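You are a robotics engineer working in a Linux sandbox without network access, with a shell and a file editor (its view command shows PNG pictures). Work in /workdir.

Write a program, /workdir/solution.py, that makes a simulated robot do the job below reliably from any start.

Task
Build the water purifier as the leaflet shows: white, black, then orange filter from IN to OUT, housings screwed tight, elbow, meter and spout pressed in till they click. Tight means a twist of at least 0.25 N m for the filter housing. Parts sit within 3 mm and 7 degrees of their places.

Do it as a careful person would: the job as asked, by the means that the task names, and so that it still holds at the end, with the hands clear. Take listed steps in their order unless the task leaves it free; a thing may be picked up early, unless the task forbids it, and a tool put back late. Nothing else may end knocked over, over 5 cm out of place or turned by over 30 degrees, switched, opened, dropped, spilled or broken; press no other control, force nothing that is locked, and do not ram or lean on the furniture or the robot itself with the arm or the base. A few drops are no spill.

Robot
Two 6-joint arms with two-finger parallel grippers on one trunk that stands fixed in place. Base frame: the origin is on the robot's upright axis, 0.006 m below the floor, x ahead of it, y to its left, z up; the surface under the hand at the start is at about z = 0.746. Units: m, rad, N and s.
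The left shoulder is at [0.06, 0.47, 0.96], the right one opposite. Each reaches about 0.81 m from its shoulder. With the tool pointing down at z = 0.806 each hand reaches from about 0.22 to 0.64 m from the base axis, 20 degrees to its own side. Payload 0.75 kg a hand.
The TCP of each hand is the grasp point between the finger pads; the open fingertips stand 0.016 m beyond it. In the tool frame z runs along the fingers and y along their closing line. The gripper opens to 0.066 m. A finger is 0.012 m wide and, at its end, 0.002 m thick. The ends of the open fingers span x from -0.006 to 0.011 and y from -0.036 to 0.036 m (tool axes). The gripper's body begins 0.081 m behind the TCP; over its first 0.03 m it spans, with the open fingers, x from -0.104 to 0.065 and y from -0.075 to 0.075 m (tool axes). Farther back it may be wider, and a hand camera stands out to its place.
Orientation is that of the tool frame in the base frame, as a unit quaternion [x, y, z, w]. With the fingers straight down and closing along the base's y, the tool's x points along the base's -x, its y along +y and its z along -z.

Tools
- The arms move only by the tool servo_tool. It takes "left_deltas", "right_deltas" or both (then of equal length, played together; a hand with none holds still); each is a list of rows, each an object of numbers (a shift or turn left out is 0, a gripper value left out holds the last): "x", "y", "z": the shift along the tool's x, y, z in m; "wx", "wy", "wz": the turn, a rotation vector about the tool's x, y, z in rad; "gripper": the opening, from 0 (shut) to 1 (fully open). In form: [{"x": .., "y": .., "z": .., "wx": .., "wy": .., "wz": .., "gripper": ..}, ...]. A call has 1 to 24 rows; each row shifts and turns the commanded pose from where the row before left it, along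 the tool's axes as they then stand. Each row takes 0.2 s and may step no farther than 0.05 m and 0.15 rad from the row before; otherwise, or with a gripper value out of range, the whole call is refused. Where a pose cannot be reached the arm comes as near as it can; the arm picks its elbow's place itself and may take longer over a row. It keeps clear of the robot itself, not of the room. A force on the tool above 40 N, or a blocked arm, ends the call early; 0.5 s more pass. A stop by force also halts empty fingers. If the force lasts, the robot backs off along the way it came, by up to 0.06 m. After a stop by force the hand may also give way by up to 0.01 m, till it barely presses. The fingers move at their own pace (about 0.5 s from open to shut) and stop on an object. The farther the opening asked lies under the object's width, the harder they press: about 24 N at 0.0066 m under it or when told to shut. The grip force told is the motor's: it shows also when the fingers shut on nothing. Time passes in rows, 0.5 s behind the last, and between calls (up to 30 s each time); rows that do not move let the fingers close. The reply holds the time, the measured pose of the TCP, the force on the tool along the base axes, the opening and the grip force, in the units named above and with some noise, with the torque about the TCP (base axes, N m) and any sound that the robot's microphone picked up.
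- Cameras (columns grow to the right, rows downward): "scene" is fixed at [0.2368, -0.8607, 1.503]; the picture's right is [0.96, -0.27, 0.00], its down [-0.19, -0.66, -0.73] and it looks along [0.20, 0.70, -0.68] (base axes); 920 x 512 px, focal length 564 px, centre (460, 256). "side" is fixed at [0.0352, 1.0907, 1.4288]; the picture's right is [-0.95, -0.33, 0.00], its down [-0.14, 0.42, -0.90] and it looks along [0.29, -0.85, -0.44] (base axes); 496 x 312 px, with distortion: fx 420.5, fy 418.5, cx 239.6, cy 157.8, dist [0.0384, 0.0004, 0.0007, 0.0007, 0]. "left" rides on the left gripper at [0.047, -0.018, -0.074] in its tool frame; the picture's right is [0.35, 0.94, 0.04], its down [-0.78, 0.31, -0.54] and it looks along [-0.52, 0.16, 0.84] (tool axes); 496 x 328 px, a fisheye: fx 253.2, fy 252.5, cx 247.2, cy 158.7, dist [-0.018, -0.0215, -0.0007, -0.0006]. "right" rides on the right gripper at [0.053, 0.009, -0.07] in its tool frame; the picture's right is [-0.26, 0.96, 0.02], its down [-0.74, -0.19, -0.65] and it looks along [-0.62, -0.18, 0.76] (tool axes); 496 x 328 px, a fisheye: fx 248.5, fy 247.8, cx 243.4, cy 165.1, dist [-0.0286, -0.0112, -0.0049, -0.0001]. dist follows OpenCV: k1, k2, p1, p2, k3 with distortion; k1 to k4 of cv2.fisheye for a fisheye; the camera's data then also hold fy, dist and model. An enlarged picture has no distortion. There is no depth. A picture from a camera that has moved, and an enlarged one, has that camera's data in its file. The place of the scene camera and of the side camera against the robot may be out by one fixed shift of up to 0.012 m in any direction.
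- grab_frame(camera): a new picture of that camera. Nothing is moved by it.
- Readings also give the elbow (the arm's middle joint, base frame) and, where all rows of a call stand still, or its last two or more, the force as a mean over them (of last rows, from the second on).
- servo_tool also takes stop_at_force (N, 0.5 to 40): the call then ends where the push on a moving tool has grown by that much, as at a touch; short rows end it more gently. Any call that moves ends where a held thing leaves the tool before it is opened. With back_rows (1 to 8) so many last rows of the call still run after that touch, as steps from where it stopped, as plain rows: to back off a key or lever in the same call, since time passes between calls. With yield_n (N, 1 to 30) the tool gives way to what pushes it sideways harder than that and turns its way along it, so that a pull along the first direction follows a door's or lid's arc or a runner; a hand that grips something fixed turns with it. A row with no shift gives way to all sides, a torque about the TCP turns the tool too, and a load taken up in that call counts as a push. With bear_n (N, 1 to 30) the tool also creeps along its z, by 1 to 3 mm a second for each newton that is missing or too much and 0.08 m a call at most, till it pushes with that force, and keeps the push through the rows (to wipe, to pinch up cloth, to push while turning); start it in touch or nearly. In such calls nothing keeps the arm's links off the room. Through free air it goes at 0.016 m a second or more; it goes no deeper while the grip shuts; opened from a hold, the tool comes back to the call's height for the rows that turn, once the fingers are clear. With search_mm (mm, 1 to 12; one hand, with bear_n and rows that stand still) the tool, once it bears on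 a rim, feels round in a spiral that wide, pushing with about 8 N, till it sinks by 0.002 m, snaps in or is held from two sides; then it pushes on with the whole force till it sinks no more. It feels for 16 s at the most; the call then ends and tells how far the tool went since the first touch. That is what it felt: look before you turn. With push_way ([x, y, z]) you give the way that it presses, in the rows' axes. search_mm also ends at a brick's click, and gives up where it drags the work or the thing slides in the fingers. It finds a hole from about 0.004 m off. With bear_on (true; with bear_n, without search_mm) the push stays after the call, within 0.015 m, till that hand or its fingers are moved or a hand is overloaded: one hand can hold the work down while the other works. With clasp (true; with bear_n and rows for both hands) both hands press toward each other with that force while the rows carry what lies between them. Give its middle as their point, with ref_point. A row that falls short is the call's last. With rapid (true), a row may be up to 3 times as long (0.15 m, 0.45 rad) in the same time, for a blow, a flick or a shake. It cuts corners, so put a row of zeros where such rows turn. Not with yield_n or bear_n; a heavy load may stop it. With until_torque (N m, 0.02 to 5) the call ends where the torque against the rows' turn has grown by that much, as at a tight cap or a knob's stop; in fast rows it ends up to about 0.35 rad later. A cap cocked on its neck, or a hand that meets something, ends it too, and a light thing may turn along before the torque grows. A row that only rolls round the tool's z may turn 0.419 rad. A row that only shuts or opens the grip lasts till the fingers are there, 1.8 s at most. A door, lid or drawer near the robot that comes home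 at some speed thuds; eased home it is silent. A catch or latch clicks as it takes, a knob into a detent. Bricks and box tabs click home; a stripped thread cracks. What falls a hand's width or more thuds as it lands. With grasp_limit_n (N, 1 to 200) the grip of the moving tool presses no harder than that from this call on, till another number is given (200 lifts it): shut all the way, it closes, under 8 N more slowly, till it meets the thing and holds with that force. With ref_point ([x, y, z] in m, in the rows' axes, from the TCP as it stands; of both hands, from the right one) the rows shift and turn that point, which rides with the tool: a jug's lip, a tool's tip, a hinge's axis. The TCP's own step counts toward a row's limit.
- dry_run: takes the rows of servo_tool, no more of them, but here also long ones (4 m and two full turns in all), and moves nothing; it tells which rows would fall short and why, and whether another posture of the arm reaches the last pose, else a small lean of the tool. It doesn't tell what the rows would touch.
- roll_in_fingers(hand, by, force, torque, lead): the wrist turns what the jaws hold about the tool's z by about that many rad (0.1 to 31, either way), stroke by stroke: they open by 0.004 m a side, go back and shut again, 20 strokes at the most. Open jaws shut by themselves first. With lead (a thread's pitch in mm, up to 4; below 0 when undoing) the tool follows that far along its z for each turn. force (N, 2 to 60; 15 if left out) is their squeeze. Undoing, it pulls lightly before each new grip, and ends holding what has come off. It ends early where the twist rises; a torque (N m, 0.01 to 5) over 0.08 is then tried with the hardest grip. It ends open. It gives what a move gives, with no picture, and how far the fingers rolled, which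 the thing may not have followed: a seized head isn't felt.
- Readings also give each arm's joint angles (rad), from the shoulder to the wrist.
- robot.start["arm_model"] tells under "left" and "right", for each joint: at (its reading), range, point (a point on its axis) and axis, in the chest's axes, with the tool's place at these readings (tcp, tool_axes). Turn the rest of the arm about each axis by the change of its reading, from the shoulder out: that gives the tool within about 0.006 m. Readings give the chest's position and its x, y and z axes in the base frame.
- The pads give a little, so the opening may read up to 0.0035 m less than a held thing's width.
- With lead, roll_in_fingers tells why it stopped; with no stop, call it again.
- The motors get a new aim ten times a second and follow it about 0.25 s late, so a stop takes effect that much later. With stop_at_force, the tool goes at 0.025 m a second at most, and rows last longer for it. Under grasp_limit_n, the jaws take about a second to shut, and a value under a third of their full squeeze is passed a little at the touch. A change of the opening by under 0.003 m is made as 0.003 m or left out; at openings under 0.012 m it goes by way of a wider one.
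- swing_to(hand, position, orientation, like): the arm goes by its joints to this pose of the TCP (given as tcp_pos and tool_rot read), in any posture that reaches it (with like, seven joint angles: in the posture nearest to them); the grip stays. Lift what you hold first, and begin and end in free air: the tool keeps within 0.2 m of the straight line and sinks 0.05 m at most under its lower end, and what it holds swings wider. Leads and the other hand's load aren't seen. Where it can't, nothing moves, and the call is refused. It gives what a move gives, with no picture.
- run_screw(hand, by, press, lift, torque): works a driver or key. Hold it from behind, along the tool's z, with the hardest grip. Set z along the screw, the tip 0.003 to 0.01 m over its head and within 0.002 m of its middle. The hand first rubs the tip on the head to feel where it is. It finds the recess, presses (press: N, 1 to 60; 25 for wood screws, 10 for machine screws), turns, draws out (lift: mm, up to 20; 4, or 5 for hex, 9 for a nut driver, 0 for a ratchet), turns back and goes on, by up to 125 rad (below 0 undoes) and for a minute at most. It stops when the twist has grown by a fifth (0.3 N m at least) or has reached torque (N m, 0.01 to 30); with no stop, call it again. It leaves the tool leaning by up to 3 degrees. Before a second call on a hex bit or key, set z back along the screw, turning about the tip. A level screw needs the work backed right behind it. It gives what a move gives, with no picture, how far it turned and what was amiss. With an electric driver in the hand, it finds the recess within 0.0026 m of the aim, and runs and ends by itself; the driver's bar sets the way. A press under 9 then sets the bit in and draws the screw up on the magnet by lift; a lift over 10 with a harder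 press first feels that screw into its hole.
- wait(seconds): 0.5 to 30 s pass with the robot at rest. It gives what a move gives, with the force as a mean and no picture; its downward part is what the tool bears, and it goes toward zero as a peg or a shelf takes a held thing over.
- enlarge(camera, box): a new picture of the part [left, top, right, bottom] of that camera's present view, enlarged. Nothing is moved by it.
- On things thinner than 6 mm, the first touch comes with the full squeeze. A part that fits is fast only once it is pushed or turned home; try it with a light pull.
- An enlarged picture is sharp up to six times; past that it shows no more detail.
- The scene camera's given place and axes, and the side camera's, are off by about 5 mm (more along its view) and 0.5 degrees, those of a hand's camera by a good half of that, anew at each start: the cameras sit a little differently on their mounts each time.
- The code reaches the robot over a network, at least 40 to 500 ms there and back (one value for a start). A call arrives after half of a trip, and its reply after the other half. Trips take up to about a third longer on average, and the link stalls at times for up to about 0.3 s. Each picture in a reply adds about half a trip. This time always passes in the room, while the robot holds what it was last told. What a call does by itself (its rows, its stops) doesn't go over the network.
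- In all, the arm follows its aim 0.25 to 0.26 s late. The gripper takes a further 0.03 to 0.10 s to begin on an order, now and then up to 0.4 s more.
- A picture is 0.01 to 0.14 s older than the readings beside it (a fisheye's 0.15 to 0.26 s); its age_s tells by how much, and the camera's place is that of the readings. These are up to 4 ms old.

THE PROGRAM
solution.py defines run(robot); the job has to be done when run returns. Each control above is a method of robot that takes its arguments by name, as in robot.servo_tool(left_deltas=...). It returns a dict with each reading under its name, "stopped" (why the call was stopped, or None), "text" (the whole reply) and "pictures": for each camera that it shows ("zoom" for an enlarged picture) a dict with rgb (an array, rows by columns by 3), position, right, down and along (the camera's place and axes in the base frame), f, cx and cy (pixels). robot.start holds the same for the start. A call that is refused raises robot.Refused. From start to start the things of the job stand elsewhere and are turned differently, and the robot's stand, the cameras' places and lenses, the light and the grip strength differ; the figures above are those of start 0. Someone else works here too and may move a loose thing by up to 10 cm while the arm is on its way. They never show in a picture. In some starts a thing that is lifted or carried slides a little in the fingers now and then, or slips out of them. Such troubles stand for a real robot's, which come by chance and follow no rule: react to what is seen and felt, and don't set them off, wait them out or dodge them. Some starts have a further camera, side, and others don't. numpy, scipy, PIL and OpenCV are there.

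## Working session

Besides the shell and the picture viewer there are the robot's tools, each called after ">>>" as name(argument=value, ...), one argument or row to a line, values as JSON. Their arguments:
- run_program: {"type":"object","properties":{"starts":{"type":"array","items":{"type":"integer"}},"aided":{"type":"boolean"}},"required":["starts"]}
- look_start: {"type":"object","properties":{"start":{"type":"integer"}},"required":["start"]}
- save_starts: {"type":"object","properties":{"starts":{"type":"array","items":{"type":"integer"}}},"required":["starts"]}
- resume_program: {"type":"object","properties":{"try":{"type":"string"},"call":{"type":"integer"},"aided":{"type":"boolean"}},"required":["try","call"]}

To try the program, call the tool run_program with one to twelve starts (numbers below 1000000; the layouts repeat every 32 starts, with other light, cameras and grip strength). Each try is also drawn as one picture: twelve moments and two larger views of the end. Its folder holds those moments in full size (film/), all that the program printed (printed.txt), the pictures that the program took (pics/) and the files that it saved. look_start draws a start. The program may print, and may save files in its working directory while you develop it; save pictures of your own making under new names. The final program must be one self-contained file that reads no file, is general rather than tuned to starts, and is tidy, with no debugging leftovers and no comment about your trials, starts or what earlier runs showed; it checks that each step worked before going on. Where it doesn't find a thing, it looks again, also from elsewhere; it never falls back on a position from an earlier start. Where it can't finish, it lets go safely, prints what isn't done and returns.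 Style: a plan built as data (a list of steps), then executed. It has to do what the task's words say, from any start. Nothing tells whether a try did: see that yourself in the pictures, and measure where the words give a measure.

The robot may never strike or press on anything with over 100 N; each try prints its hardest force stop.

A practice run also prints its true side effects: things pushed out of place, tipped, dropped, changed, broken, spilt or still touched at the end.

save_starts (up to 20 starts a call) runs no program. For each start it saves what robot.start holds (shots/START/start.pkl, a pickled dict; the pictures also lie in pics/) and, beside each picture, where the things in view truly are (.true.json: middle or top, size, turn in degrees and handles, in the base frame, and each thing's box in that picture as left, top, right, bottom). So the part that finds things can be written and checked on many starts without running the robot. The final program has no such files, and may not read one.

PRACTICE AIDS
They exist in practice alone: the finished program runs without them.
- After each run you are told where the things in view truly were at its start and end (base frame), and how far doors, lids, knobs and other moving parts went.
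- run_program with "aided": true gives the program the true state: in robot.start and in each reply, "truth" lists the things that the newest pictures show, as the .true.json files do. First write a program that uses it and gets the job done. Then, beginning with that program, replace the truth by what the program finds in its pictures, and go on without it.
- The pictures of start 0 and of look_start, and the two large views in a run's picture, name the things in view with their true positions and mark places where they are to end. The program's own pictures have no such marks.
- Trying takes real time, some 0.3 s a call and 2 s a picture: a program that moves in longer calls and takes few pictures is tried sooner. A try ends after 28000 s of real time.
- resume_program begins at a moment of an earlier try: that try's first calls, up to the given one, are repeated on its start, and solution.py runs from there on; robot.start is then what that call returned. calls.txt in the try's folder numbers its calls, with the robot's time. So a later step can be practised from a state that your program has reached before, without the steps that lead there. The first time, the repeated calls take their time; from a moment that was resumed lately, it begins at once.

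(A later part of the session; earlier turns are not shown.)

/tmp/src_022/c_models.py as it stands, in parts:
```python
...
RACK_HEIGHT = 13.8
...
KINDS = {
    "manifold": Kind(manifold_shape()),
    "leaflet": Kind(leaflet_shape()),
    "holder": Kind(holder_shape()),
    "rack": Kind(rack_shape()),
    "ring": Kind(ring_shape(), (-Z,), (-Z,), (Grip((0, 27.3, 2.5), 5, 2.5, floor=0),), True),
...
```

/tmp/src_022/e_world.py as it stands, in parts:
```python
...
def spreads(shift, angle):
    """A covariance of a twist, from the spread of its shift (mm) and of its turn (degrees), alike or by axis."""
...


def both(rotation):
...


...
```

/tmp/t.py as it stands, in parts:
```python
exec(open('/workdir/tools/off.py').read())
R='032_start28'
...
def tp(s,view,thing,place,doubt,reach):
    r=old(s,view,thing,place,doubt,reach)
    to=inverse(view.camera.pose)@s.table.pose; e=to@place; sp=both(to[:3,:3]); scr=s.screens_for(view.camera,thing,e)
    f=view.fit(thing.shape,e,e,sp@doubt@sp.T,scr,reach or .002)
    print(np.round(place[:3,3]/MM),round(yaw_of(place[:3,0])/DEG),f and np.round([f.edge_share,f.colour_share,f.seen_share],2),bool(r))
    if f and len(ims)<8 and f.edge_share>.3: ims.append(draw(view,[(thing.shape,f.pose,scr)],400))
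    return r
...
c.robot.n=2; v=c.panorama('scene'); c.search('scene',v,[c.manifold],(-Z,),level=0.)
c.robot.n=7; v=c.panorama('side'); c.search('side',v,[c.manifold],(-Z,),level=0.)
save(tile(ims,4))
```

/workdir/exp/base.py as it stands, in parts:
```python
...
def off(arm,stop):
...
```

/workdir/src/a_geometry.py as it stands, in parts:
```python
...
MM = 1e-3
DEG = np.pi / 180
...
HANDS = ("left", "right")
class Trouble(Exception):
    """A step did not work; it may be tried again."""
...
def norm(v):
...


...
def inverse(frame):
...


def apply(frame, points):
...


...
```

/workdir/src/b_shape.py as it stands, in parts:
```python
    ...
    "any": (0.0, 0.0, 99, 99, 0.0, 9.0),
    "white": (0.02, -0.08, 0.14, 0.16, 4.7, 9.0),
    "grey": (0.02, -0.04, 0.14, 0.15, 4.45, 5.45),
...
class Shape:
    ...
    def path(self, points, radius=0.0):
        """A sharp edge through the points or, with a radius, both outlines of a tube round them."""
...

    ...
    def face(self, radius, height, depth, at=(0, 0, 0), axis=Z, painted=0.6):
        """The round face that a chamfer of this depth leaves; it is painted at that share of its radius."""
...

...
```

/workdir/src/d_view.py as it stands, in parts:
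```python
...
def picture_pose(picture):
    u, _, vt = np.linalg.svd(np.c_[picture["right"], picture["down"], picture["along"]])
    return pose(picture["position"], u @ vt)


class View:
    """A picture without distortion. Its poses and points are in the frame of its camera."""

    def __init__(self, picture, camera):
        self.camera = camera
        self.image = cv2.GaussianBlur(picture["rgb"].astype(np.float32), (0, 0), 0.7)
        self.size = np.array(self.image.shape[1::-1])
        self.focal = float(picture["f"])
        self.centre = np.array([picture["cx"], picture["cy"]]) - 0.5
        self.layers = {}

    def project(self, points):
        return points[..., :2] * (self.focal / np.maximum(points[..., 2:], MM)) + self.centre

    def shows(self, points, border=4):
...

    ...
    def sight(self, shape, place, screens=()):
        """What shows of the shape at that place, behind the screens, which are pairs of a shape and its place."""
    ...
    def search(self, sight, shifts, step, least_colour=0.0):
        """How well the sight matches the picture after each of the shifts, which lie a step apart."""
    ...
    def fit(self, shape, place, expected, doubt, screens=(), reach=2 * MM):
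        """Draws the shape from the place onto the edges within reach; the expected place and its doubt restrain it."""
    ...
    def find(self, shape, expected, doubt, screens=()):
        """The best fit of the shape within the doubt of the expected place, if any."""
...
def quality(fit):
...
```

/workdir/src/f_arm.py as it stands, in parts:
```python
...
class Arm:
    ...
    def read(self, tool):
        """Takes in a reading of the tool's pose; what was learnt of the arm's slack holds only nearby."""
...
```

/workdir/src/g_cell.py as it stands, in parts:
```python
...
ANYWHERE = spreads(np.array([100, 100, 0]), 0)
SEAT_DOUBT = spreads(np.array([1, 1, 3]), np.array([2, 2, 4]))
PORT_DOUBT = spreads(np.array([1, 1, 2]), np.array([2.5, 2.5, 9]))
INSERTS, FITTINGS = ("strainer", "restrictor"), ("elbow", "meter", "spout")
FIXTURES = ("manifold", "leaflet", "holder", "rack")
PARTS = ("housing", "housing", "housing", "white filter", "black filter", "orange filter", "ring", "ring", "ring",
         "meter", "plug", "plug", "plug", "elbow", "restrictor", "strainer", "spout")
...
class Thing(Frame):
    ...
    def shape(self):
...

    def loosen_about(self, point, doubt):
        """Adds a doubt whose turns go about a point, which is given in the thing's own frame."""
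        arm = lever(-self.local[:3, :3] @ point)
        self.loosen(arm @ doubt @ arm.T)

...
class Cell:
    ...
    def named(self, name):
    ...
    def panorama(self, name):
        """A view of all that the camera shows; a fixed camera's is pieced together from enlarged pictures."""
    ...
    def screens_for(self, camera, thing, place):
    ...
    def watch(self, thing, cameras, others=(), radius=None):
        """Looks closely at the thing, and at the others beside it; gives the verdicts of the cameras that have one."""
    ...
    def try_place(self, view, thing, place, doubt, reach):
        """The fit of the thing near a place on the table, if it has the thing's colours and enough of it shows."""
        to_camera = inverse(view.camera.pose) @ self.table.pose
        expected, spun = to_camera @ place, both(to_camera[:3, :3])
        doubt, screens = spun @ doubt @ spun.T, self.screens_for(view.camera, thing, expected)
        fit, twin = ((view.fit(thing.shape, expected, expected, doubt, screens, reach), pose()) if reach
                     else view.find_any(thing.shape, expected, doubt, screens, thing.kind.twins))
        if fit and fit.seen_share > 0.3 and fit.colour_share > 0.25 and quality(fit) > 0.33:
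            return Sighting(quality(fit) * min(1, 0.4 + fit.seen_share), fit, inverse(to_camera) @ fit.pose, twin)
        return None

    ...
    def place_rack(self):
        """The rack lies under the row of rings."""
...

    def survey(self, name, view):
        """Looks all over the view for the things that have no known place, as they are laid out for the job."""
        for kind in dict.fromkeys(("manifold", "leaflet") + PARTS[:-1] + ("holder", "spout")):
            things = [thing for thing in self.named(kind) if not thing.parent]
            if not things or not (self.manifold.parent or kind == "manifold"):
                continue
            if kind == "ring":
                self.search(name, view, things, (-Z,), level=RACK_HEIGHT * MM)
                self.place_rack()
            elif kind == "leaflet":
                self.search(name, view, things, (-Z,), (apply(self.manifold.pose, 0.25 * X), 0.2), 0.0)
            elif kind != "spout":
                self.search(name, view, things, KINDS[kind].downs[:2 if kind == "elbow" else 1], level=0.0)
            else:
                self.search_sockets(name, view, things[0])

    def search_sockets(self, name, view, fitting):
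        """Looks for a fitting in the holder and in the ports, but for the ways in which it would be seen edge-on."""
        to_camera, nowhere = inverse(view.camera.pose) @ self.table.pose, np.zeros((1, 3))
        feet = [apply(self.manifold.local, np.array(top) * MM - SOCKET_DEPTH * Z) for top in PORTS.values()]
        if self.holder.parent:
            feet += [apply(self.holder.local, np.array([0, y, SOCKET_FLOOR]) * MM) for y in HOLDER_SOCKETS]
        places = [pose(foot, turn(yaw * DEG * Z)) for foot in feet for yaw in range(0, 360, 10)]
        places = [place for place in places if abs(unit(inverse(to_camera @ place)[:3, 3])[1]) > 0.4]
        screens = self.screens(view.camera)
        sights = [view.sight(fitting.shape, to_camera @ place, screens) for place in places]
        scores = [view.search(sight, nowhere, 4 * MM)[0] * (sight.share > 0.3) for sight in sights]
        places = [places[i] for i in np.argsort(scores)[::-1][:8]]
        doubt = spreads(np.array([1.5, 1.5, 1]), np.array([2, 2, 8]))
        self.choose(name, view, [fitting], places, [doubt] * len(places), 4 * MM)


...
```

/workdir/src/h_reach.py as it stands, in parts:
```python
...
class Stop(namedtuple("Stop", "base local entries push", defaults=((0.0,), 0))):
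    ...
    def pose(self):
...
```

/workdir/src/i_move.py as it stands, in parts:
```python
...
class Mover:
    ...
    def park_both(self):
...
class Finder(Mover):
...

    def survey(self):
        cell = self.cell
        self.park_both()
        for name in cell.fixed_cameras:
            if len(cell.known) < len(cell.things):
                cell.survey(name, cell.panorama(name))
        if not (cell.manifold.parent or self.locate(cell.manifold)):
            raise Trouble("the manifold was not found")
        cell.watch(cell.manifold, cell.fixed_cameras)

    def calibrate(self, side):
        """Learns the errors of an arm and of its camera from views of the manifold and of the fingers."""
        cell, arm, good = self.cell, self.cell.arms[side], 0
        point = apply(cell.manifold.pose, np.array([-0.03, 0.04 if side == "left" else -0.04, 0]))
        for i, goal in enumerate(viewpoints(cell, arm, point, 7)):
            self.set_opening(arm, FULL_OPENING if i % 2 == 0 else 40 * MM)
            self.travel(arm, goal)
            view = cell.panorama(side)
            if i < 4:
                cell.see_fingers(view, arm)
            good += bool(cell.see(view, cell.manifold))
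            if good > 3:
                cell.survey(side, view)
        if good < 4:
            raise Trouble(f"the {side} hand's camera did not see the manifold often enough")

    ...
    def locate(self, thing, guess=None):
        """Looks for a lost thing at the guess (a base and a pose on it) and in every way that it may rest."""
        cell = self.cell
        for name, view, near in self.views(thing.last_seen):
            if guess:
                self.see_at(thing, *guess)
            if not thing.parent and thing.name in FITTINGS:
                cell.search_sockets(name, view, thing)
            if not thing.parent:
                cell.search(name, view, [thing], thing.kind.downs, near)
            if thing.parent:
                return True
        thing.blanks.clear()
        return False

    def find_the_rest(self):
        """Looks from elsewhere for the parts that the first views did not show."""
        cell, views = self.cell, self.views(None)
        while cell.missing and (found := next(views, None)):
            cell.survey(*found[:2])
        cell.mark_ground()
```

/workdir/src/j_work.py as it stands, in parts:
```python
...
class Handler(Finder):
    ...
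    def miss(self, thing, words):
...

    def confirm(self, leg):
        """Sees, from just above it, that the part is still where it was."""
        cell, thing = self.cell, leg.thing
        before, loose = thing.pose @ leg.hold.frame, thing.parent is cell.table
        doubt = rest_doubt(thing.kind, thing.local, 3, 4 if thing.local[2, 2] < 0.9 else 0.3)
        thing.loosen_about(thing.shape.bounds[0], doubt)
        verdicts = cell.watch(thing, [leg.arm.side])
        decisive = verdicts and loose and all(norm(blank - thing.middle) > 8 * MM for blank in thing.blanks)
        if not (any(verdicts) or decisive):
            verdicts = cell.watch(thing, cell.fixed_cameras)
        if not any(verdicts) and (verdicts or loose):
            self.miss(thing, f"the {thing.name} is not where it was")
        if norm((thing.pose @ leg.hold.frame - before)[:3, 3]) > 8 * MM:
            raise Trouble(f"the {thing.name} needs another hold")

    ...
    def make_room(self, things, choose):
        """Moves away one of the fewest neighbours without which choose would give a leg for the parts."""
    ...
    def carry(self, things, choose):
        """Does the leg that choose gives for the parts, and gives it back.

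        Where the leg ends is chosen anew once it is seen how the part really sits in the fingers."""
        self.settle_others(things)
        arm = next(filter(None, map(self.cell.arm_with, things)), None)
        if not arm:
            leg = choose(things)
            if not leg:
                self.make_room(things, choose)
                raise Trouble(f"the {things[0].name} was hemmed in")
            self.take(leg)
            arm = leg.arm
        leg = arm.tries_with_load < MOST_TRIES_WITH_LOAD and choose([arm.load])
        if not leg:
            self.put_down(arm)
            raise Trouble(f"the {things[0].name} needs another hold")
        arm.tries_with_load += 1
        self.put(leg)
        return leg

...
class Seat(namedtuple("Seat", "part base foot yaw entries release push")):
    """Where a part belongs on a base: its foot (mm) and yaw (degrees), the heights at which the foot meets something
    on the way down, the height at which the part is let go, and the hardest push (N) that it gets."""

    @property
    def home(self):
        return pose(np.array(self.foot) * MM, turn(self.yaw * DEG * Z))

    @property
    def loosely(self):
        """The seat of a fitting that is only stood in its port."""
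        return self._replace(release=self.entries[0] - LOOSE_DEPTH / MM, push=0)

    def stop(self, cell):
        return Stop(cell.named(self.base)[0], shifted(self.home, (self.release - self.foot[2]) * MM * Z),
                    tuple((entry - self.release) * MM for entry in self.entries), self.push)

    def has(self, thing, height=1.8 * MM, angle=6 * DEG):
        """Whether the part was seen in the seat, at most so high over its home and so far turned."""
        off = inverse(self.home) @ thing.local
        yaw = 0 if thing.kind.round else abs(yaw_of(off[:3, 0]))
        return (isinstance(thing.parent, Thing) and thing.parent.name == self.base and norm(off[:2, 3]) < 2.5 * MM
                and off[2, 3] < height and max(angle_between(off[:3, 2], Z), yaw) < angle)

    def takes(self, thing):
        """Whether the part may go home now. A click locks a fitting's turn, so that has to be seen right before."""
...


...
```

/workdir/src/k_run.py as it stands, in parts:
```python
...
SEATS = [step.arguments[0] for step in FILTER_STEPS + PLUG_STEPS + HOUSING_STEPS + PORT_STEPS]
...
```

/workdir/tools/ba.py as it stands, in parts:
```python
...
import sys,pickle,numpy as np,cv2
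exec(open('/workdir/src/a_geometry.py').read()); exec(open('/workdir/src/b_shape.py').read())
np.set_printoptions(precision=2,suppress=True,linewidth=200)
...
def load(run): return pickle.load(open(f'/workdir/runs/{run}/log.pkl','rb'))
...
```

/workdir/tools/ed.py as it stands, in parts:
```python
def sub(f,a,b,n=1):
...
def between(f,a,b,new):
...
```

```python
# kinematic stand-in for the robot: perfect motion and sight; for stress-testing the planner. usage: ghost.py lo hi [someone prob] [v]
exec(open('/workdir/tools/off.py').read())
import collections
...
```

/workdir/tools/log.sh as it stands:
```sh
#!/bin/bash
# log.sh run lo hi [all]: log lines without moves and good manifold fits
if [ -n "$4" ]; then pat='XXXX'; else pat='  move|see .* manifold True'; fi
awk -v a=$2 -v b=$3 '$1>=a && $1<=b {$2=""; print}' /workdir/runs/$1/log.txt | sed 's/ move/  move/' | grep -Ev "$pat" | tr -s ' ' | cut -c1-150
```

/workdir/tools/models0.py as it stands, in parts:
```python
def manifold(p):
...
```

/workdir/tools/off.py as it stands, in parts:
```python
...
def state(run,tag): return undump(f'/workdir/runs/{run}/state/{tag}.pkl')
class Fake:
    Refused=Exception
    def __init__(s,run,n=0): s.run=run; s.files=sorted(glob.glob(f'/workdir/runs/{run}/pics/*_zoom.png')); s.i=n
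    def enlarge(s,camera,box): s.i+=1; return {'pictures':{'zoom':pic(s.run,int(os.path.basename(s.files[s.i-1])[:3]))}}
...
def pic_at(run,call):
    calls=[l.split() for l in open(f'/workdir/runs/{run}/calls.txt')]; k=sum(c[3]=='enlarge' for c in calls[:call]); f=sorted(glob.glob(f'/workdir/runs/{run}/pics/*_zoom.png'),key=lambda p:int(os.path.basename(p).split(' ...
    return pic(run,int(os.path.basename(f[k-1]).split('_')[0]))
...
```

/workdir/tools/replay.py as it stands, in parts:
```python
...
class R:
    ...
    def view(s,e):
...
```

View /workdir/v/a.png

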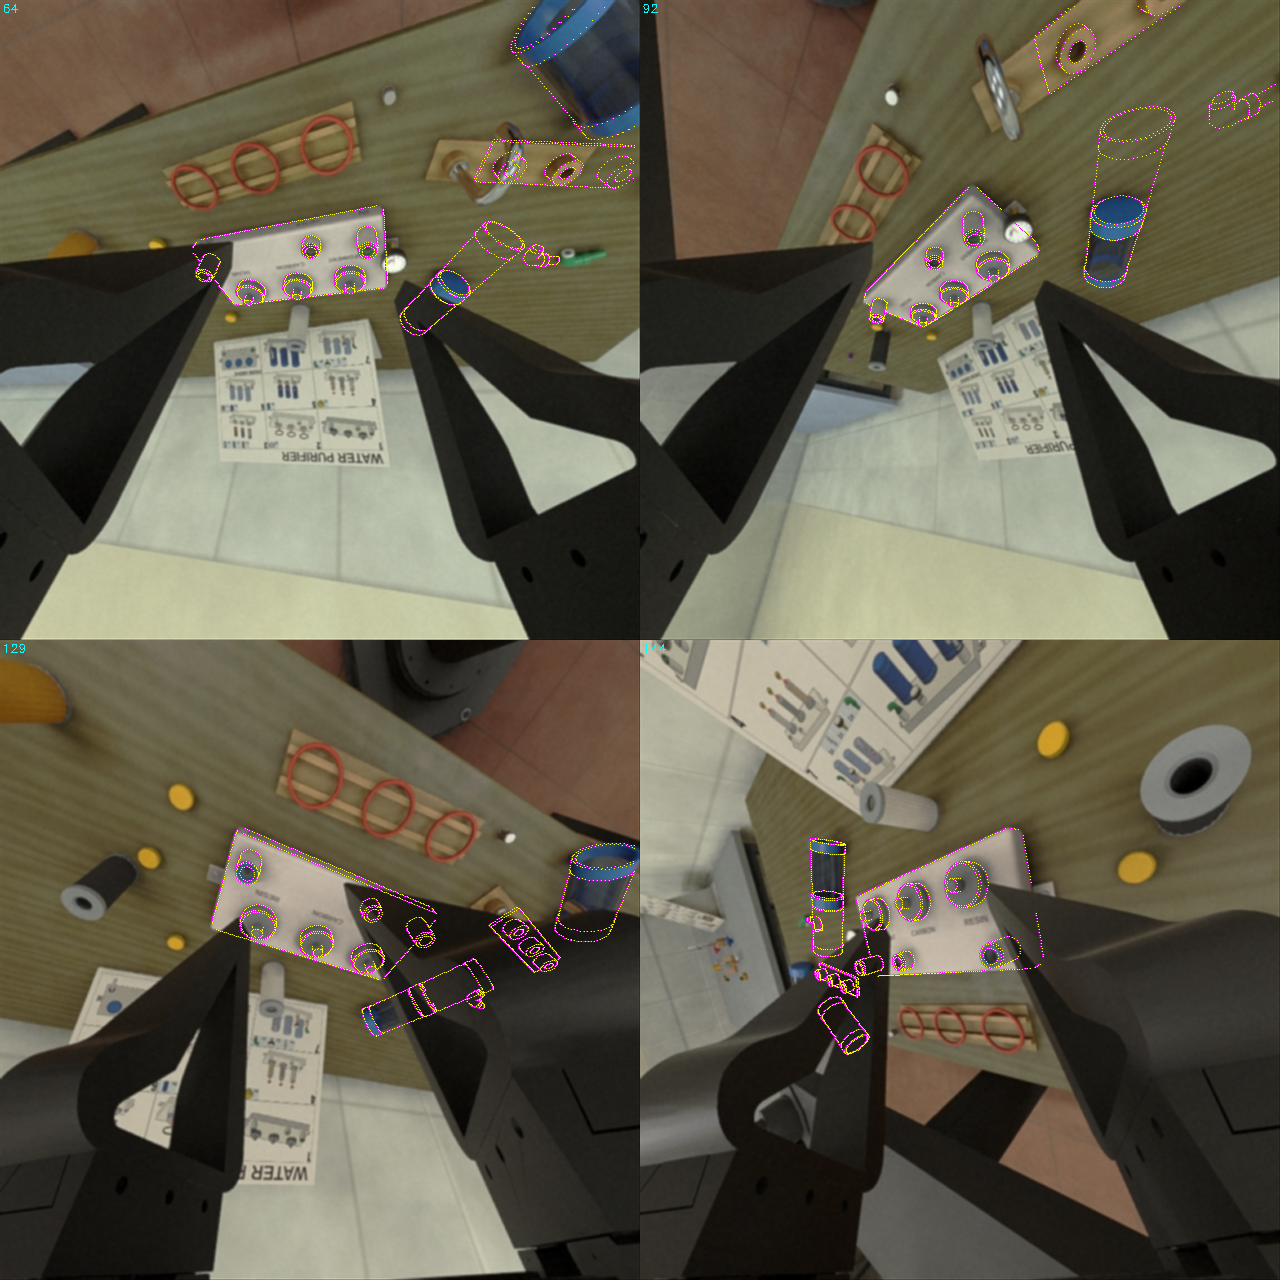

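```bash
cd /workdir && for d in runs/02[3678]_* runs/032_*; do echo -n "${d#runs/}:"; awk '/STEP 4/{exit} /STEP 3/{printf " |"} /search (left|right)/ && !/ 0\//{printf " %s", $5} /search scene/ && / 0\//{printf " -%s",$5} /MISSING/ && !/\[\]/{printf " %s",$0}' $d/log.txt; echo -n "; "; done
```

```text
023_start0: |; 023_start12: |; 023_start13: |; 023_start14: plug |; 023_start15: -manifold housing |; 023_start2: -manifold ring elbow meter restrictor ring |; 023_start3: |; 023_start5: |; 023_start6: -holder |; 023_start8: |; 026_start1: plug |; 026_start10: -black |; 026_start11: |; 026_start32: |; 026_start34: |; 026_start35: |; 026_start37: |; 026_start4: -elbow |; 026_start7: |; 026_start9: -white -orange white orange |; 027_start16: |; 027_start17: |; 027_start18: |; 027_start19: -manifold plug strainer |; 027_start20: -meter meter |; 027_start21: -elbow |; 028_start20: -meter meter |; 028_start52: |; 028_start84: -manifold |; 032_start23: -meter | -meter  129  174.9 MISSING ['meter']; 032_start27: |; 032_start28: -manifold -manifold manifold housing black orange ring meter plug restrictor strainer leaflet white holder housing elbow |  220  289.0 MISSING ['spout']; 032_start31: |; 
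```

```bash
cd /workdir && cat > /tmp/e.py <<'EOF'
import sys; sys.path.insert(0,'/workdir/tools')
from ed import *
sub('src/b_shape.py','"white": (0.02, -0.08, 0.14, 0.16,','"white": (0.03, -0.08, 0.17, 0.18,')
sub('src/g_cell.py','''SEAT_DOUBT =''','''# How far the table may lie off its place before a camera, as long as nothing has been seen.
FIRST_DOUBT = spreads(20 * Z, 0.8)
SEAT_DOUBT =''')
sub('src/g_cell.py','''        doubt, screens = spun @ doubt @ spun.T, self.screens_for(view.camera, thing, expected)
''','''        doubt = spun @ (doubt + FIRST_DOUBT * (thing is self.manifold)) @ spun.T
        screens = self.screens_for(view.camera, thing, expected)
''')
sub('src/g_cell.py','''        if fit and fit.seen_share > 0.3 and fit.colour_share > 0.25 and quality(fit) > 0.33:
''','''        if fit and fit.seen_share > view.least_share and fit.colour_share > 0.25 and quality(fit) > 0.33:
''')
sub('src/d_view.py','''    """A picture without distortion. Its poses and points are in the frame of its camera."""

    def __init__(self, picture, camera):
        self.camera = camera
''','''    """A picture without distortion. Its poses and points are in the frame of its camera; a thing counts as found in
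    it only if the least share of its edges shows."""

    def __init__(self, picture, camera):
        self.camera, self.least_share = camera, 0.3
''')
between('src/g_cell.py','    def survey(self, name, view):','    def search_sockets','''    def survey(self, name, view, any_face=False):
        """Looks for the things that have no known place, as they are laid out for the job or else on any face.

        A hand's camera is trusted only with what lies near it and mostly open to it."""
        near = None
        if name in HANDS:
            near, view.least_share = (view.camera.pose[:3, 3], 0.33), 0.7
        for kind in dict.fromkeys(("manifold", "leaflet") + PARTS[:-1] + ("holder", "spout")):
            things, downs = [thing for thing in self.named(kind) if not thing.parent], KINDS[kind].downs
            if not things or not (self.manifold.parent or kind == "manifold"):
                continue
            if kind == "ring":
                self.search(name, view, things, downs, near, RACK_HEIGHT * MM)
                self.place_rack()
            elif kind == "leaflet":
                self.search(name, view, things, downs, (apply(self.manifold.pose, 0.25 * X), 0.2), 0.0)
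            elif kind != "spout":
                self.search(name, view, things, downs if any_face or kind == "elbow" else downs[:1], near, 0.0)
            else:
                self.search_sockets(name, view, things[0])

''')
between('src/i_move.py','    def survey(self):','    def calibrate','''    def survey(self):
        """Finds the manifold, aligns the fixed cameras by it, and looks through them for all else."""
        cell = self.cell
        if not (cell.manifold.parent or self.locate(cell.manifold)):
            raise Trouble("the manifold was not found")
        self.park_both()
        cell.watch(cell.manifold, cell.fixed_cameras)
        for name in cell.fixed_cameras:
            if len(cell.known) < len(cell.things):
                cell.survey(name, cell.panorama(name))

''')
sub('src/i_move.py','cell.survey(*found[:2])','cell.survey(*found[:2], any_face=True)')
sub('src/i_move.py','''            if not thing.parent and thing.name in FITTINGS:
''','''            if not thing.parent and thing.name in FITTINGS:
                if not cell.holder.parent:
                    cell.search(name, view, [cell.holder], (-Z,), near, 0.0)
''')
sub('src/j_work.py','''    def confirm(self, leg):
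''','''    def check_up(self, things):
        """Sees from afar that the loose ones of the parts are where they are thought to be."""
        self.park_both()
        for thing in things:
            if thing in self.cell.loose and not thing.missed_here:
                verdicts = self.cell.watch(thing, self.cell.fixed_cameras)
                if verdicts and not any(verdicts):
                    self.miss(thing, f"the {thing.name} is not where it was")

    def confirm(self, leg):
''')
sub('src/j_work.py','''        decisive = verdicts and loose and all(norm(blank - thing.middle) > 8 * MM for blank in thing.blanks)
''','''        decisive = verdicts and loose and not thing.missed_here
''')
sub('src/j_work.py','''            if not leg:
                self.make_room(things, choose)
''','''            if not leg:
                self.check_up(things)
                self.make_room(things, choose)
''')
sub('src/g_cell.py','''    def loosen_about(''','''    @property
    def missed_here(self):
        """Whether it has been sought in vain where it is now thought to be."""
        return any(norm(blank - self.middle) < 8 * MM for blank in self.blanks)

    def loosen_about(''')
EOF
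python3 /tmp/e.py; tools/build.sh exp/full.py; sed -i "s/^c.robot.n=7; v=c.panorama('side')/print(c.manifold.parent and c.manifold.pose[:3,3]); c.manifold.set(None,pose(),spreads(0,0)); c.robot.n=7; v=c.panorama('side')/; s/,2),bool(r))/,2),r and np.round([r.fit.edge_share*100,r.fit.colour_share*100]))/" /tmp/t.py; python3 /tmp/t.py | tail -14 | grep -v None
cat > tools/seq.py <<'EOF'
# seq.py run lo hi step cols width [fixed|hand]: montage of the program's pictures -> v/a.png
import sys,glob,os,json,cv2,numpy as np
run,lo,hi,step,cols,w=sys.argv[1],*map(int,sys.argv[2:7]); kind=sys.argv[7] if len(sys.argv)>7 else ''
calls=[l.split() for l in open(f'/workdir/runs/{run}/calls.txt')]; en=[c for c in calls if c[3]=='enlarge']
fs=sorted(glob.glob(f'/workdir/runs/{run}/pics/*_zoom.png'),key=lambda p:int(os.path.basename(p).split('_')[0])); ims=[]
for c,f in zip(en,fs):
    if lo<=int(c[0])<=hi:
        im=cv2.imread(f); sq=im.shape[0]==im.shape[1] and json.load(open(f[:-4]+'.json'))['position'][2]<1.15
        if kind=='fixed' and sq or kind=='hand' and not sq: continue
        s=min(im.shape[:2]); y,x=(im.shape[0]-s)//2,(im.shape[1]-s)//2; im=cv2.resize(im[y:y+s,x:x+s],(w,w),interpolation=cv2.INTER_AREA); cv2.putText(im,f'{c[0]} {float(c[1]):.0f}s',(2,12),0,.45,(0,255,255),1); ims.append(im)
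ims=ims[::step]; M=np.zeros((w*((len(ims)+cols-1)//cols),w*cols,3),np.uint8)
for k,i in enumerate(ims): M[k//cols*w:k//cols*w+w,k%cols*w:k%cols*w+w]=i
cv2.imwrite('/workdir/v/a.png',M); print(len(ims))
EOF
python3 tools/seq.py 031_start31 330 900 2 10 150
```

```text
2800 solution.py
[ 531. -215.   30.] 0 [0.6 0.4 1. ] [94. 46.]
[ 531. -215.   30.] 0 [0.6 0.4 1. ] [93. 40.]
[ 0.5 -0.2  0.8]
[ 558. -215.   30.] 0 [0.6 0.5 1. ] [85. 72.]
[ 558. -215.   30.] 0 [0.6 0.5 1. ] [83. 65.]
60
```

View /workdir/v/a.png

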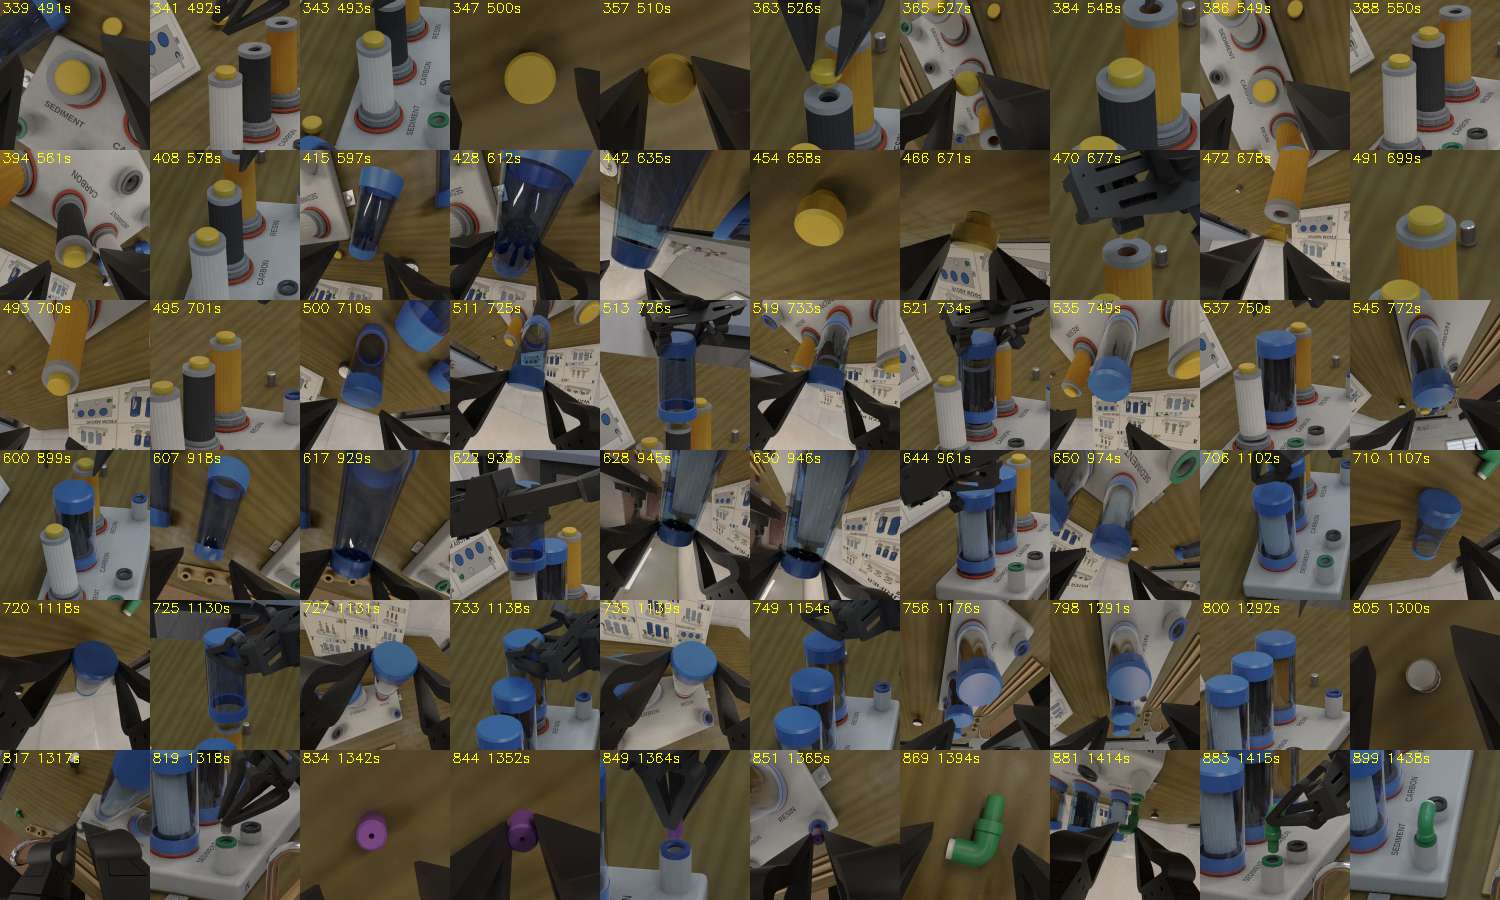

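```bash
cd /workdir && cat > /tmp/t3.py <<'EOF'
exec(open('/workdir/tools/off.py').read())
c=state('032_start31','s14').cell; R='031_start31'
calls=[l.split() for l in open(f'/workdir/runs/{R}/calls.txt')]
f=c.named('white filter')[0]; home=c.manifold.pose@SEATS[0].home; ims=[]
for cl in calls[335:625]:
    if cl[3]!='enlarge': continue
    p=pic_at(R,int(cl[0])); n=[n for n in c.fixed_cameras if norm(c.lenses[n]['position']-p['position'])<.002]
    if not n:
        side=min(HANDS,key=lambda s:0); print(cl[0],'hand',np.round((inverse(c.manifold.pose)@picture_pose(p))[:3,3]/MM),end='; ') if 385<int(cl[0])<497 else 0; continue
    v=View(p,c.cameras[n[0]]); e=inverse(v.camera.pose)@home; sp=both(e[:3,:3])
    if v.sight(f.shape,e).share<.5: continue
    fit=v.find(f.shape,e,sp@spreads(np.array([1,1,3]),4)@sp.T)
    r=inverse(c.manifold.pose)@fit.pose; print('\n',cl[0],n[0],r[:3,3]/MM,r[:2,2]/DEG,round(fit.edge_share,2),end=' ')
EOF
python3 /tmp/t3.py; echo; tools/log.sh 032_start31 380 490 | grep -E "LEG|STEP|TROU"
```

```text
 340 scene [-602.7  -17.   289.9] [  5.7 -43.4] 0.7 
 341 side [-595.9   21.5 1038.4] [  6.5 -51.7] 0.79 
 343 scene [-602.6  -17.7  289.5] [  5.7 -43. ] 0.74 
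 344 side [-595.9   21.5 1038.4] [  6.5 -51.7] 0.81 
 364 side [-595.8   21.5 1038.3] [  6.4 -51.7] 0.79 
 385 side [-595.9   21.7 1038.4] [  6.4 -51.7] 0.77 386 hand [ 10.  24. 273.]; 
 387 scene [-602.6  -17.2  289.4] [  5.7 -43.3] 0.72 
 388 side [-595.9   21.6 1038.3] [  6.5 -51.7] 0.79 392 hand [-54. -32. 216.]; 394 hand [-58. -38. 184.]; 407 hand [-40. -55. 215.]; 
 408 scene [-602.6  -17.2  289.4] [  5.7 -43.3] 0.75 
 409 side [-595.9   21.5 1038.4] [  6.5 -51.6] 0.82 415 hand [  1. 219. 132.]; 417 hand [ -3. 218. 101.]; 428 hand [ -6. 214. 101.]; 432 hand [  7. 231.  19.]; 442 hand [  8. 231.  69.]; 446 hand [ 28. 172.  56.]; 454 hand [ 28. 173.  56.]; 456 hand [ 28. 173.  23.]; 466 hand [ 30. 173.  29.]; 469 hand [-68. -24. 159.]; 472 hand [-68. -24. 159.]; 490 hand [-66. -25. 190.]; 493 hand [-66. -25. 190.]; 
 495 side [-595.3   20.  1037.9] [  1.7 -53.7] 0.81 
 520 scene [-601.9  -18.8  288.2] [  0.2 -45.6] 0.68 
 521 side [-595.4   19.9 1037.9] [  1.8 -53.7] 0.82 
 536 scene [-601.8  -19.1  288.4] [  0.2 -45.4] 0.75 
 537 side [-595.4   20.4 1037.8] [  1.8 -53.9] 0.82 
 600 scene [-601.8  -18.4  288.1] [  0.2 -45.8] 0.72 
 601 side [-595.4   20.4 1037.8] [  1.8 -53.9] 0.84 
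 622 side [-595.3   20.1 1038. ] [  2.1 -51.4] 0.61 
381 STEP 14 see that the black filter stands upright
384 LEG black filter 2.0 0.0s right tilt 17>20 w38 from [490.6 -40.7 825.8] to [ 0. 0. 16.] yaw -80 True
394 LEG black filter 2.0 0.0s right held tilt 20>20 w38 from [488.6 -41.8 830.3] to [ 0. 0. 16.] yaw -80 True
405 STEP 15 push a plug into the orange filter
405 LEG plug inf 1.1s
405 LEG plug 5.0 0.6s left tilt 50>50 w24 from [582.1 41.7 746.5] to [ 0. 0. 86.5] yaw -160 True
435 TROUBLE the plug was hemmed in
435 LEG plug 5.3 0.8s left tilt 50>50 w24 from [582.5 41.3 746.6] to [ 0. 0. 86.5] yaw -160 True
453 LEG plug 2.7 0.0s left held tilt 50>47 w23 from [582.1 40.2 774.2] to [ 0. 0. 86.5] yaw -160 True
479 STEP 16 see that the orange filter stands upright
482 STEP 17 set aside the parts that would get out of reach
482 LEG housing 3.4 0.1s left tilt 22>70 w59 from [472.2 273. 767.8] to [ 0. -90. 11.] yaw -10 True
482 LEG housing 2.0 0.0s right tilt 10>10 w59 from [ 322.1 -178.5 799.9] to [ 0. -90. 11.] yaw -100 True
482 LEG strainer 2.4 0.3s right tilt 35>35 w12 from [ 464.4 -333. 747.4] to [-78. 125. 31.] yaw 170 True
482 LEG restrictor 2.1 0.8s right tilt 5>5 w12 from [ 262.6 -175.7 747.4] to [ -78. -125. 31.] yaw -170 True
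482 LEG meter 2.1 0.0s left tilt 30>30 w38 from [636.3 204.9 759.3] to [-78. 45. 3.] yaw 20 True
482 LEG spout 4.2 0.1s right tilt 50>50 w12 from [330.2 177.4 798.8] to [ -78. -125. 21.] yaw 180 True
482 STEP 18 screw a housing tight over the black filter
482 LEG housing 2.1 0.2s right tilt 30>30 w59 from [ 322.1 -178.5 799.9] to [ 0. 0. 11.] yaw -100 True
```

```bash
cd /workdir; grep -n "FIRST_DOUBT\|check_up\|any_face" src/*.py | cut -c1-120; sed -n 59,92p src/h_plan.py; python3 tools/seq.py 031_start31 412 473 1 6 250 hand
```

```text
src/g_cell.py:9:FIRST_DOUBT = spreads(20 * Z, 0.8)
src/g_cell.py:284:        doubt = spun @ (doubt + FIRST_DOUBT * (thing is self.manifold)) @ spun.T
src/g_cell.py:332:    def survey(self, name, view, any_face=False):
src/g_cell.py:349:                self.search(name, view, things, downs if any_face or kind == "elbow" else downs[:1], n
src/i_move.py:194:            cell.survey(*found[:2], any_face=True)
src/j_work.py:20:    def check_up(self, things):
src/j_work.py:237:                self.check_up(things)


def route(cell, arm, goal, pace):
    """The postures of a way to the goal that keeps the arm and its load clear of everything; a tight way is slow."""
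    load = apply(arm.load.local, arm.load.shape.skin) if arm.load else None
    nodes = np.array(retreats(arm.side, arm.q) + retreats(arm.side, goal)[::-1])
    ends, radii = arm.balls(nodes[[0, -1]], arm.opening, load)
    end_gaps = clearances(cell, ends, radii, [arm.load]).min(1)

    def shortfall(a, b):
        middles = arm.balls(paced(arm.side, [a, b], 0.4), arm.opening, load)[0]
        gaps = clearances(cell, middles, radii, [arm.load]).min(1)
        moves = np.linalg.norm(middles[:, None] - ends, axis=-1).max(-1)
        wanted = np.minimum((end_gaps - 2 * MM + 0.12 * moves).min(1), 0.035)
        return np.where(gaps < np.minimum(wanted, 0.4 * wanted + MM), np.inf, np.maximum(wanted - gaps, 0)).max()

    tools, shortfalls = tool_at(arm.side, nodes), {}
    costs = 1 + np.maximum(step_size(tools[:, None], tools), np.abs(nodes[:, None] - nodes).max(-1) / 0.2)
    while True:
        trail, chain = dijkstra(costs, indices=0, return_predecessors=True)[1], [len(nodes) - 1]
        while trail[chain[0]] >= 0:
            chain.insert(0, trail[chain[0]])
        if chain[0]:
            raise Trouble("no free way for the arm")
        unchecked = [edge for edge in itertools.pairwise(chain) if edge not in shortfalls]
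        if not unchecked:
            tightness = max(shortfalls[edge] for edge in itertools.pairwise(chain)) / 0.01
            return paced(arm.side, nodes[chain], pace / (1 + tightness))
        for edge in unchecked:
            shortfalls[edge] = shortfall(*nodes[list(edge)])
            costs[edge] += 1.5 * shortfalls[edge] / MM


def parking(cell, arm):
11
```

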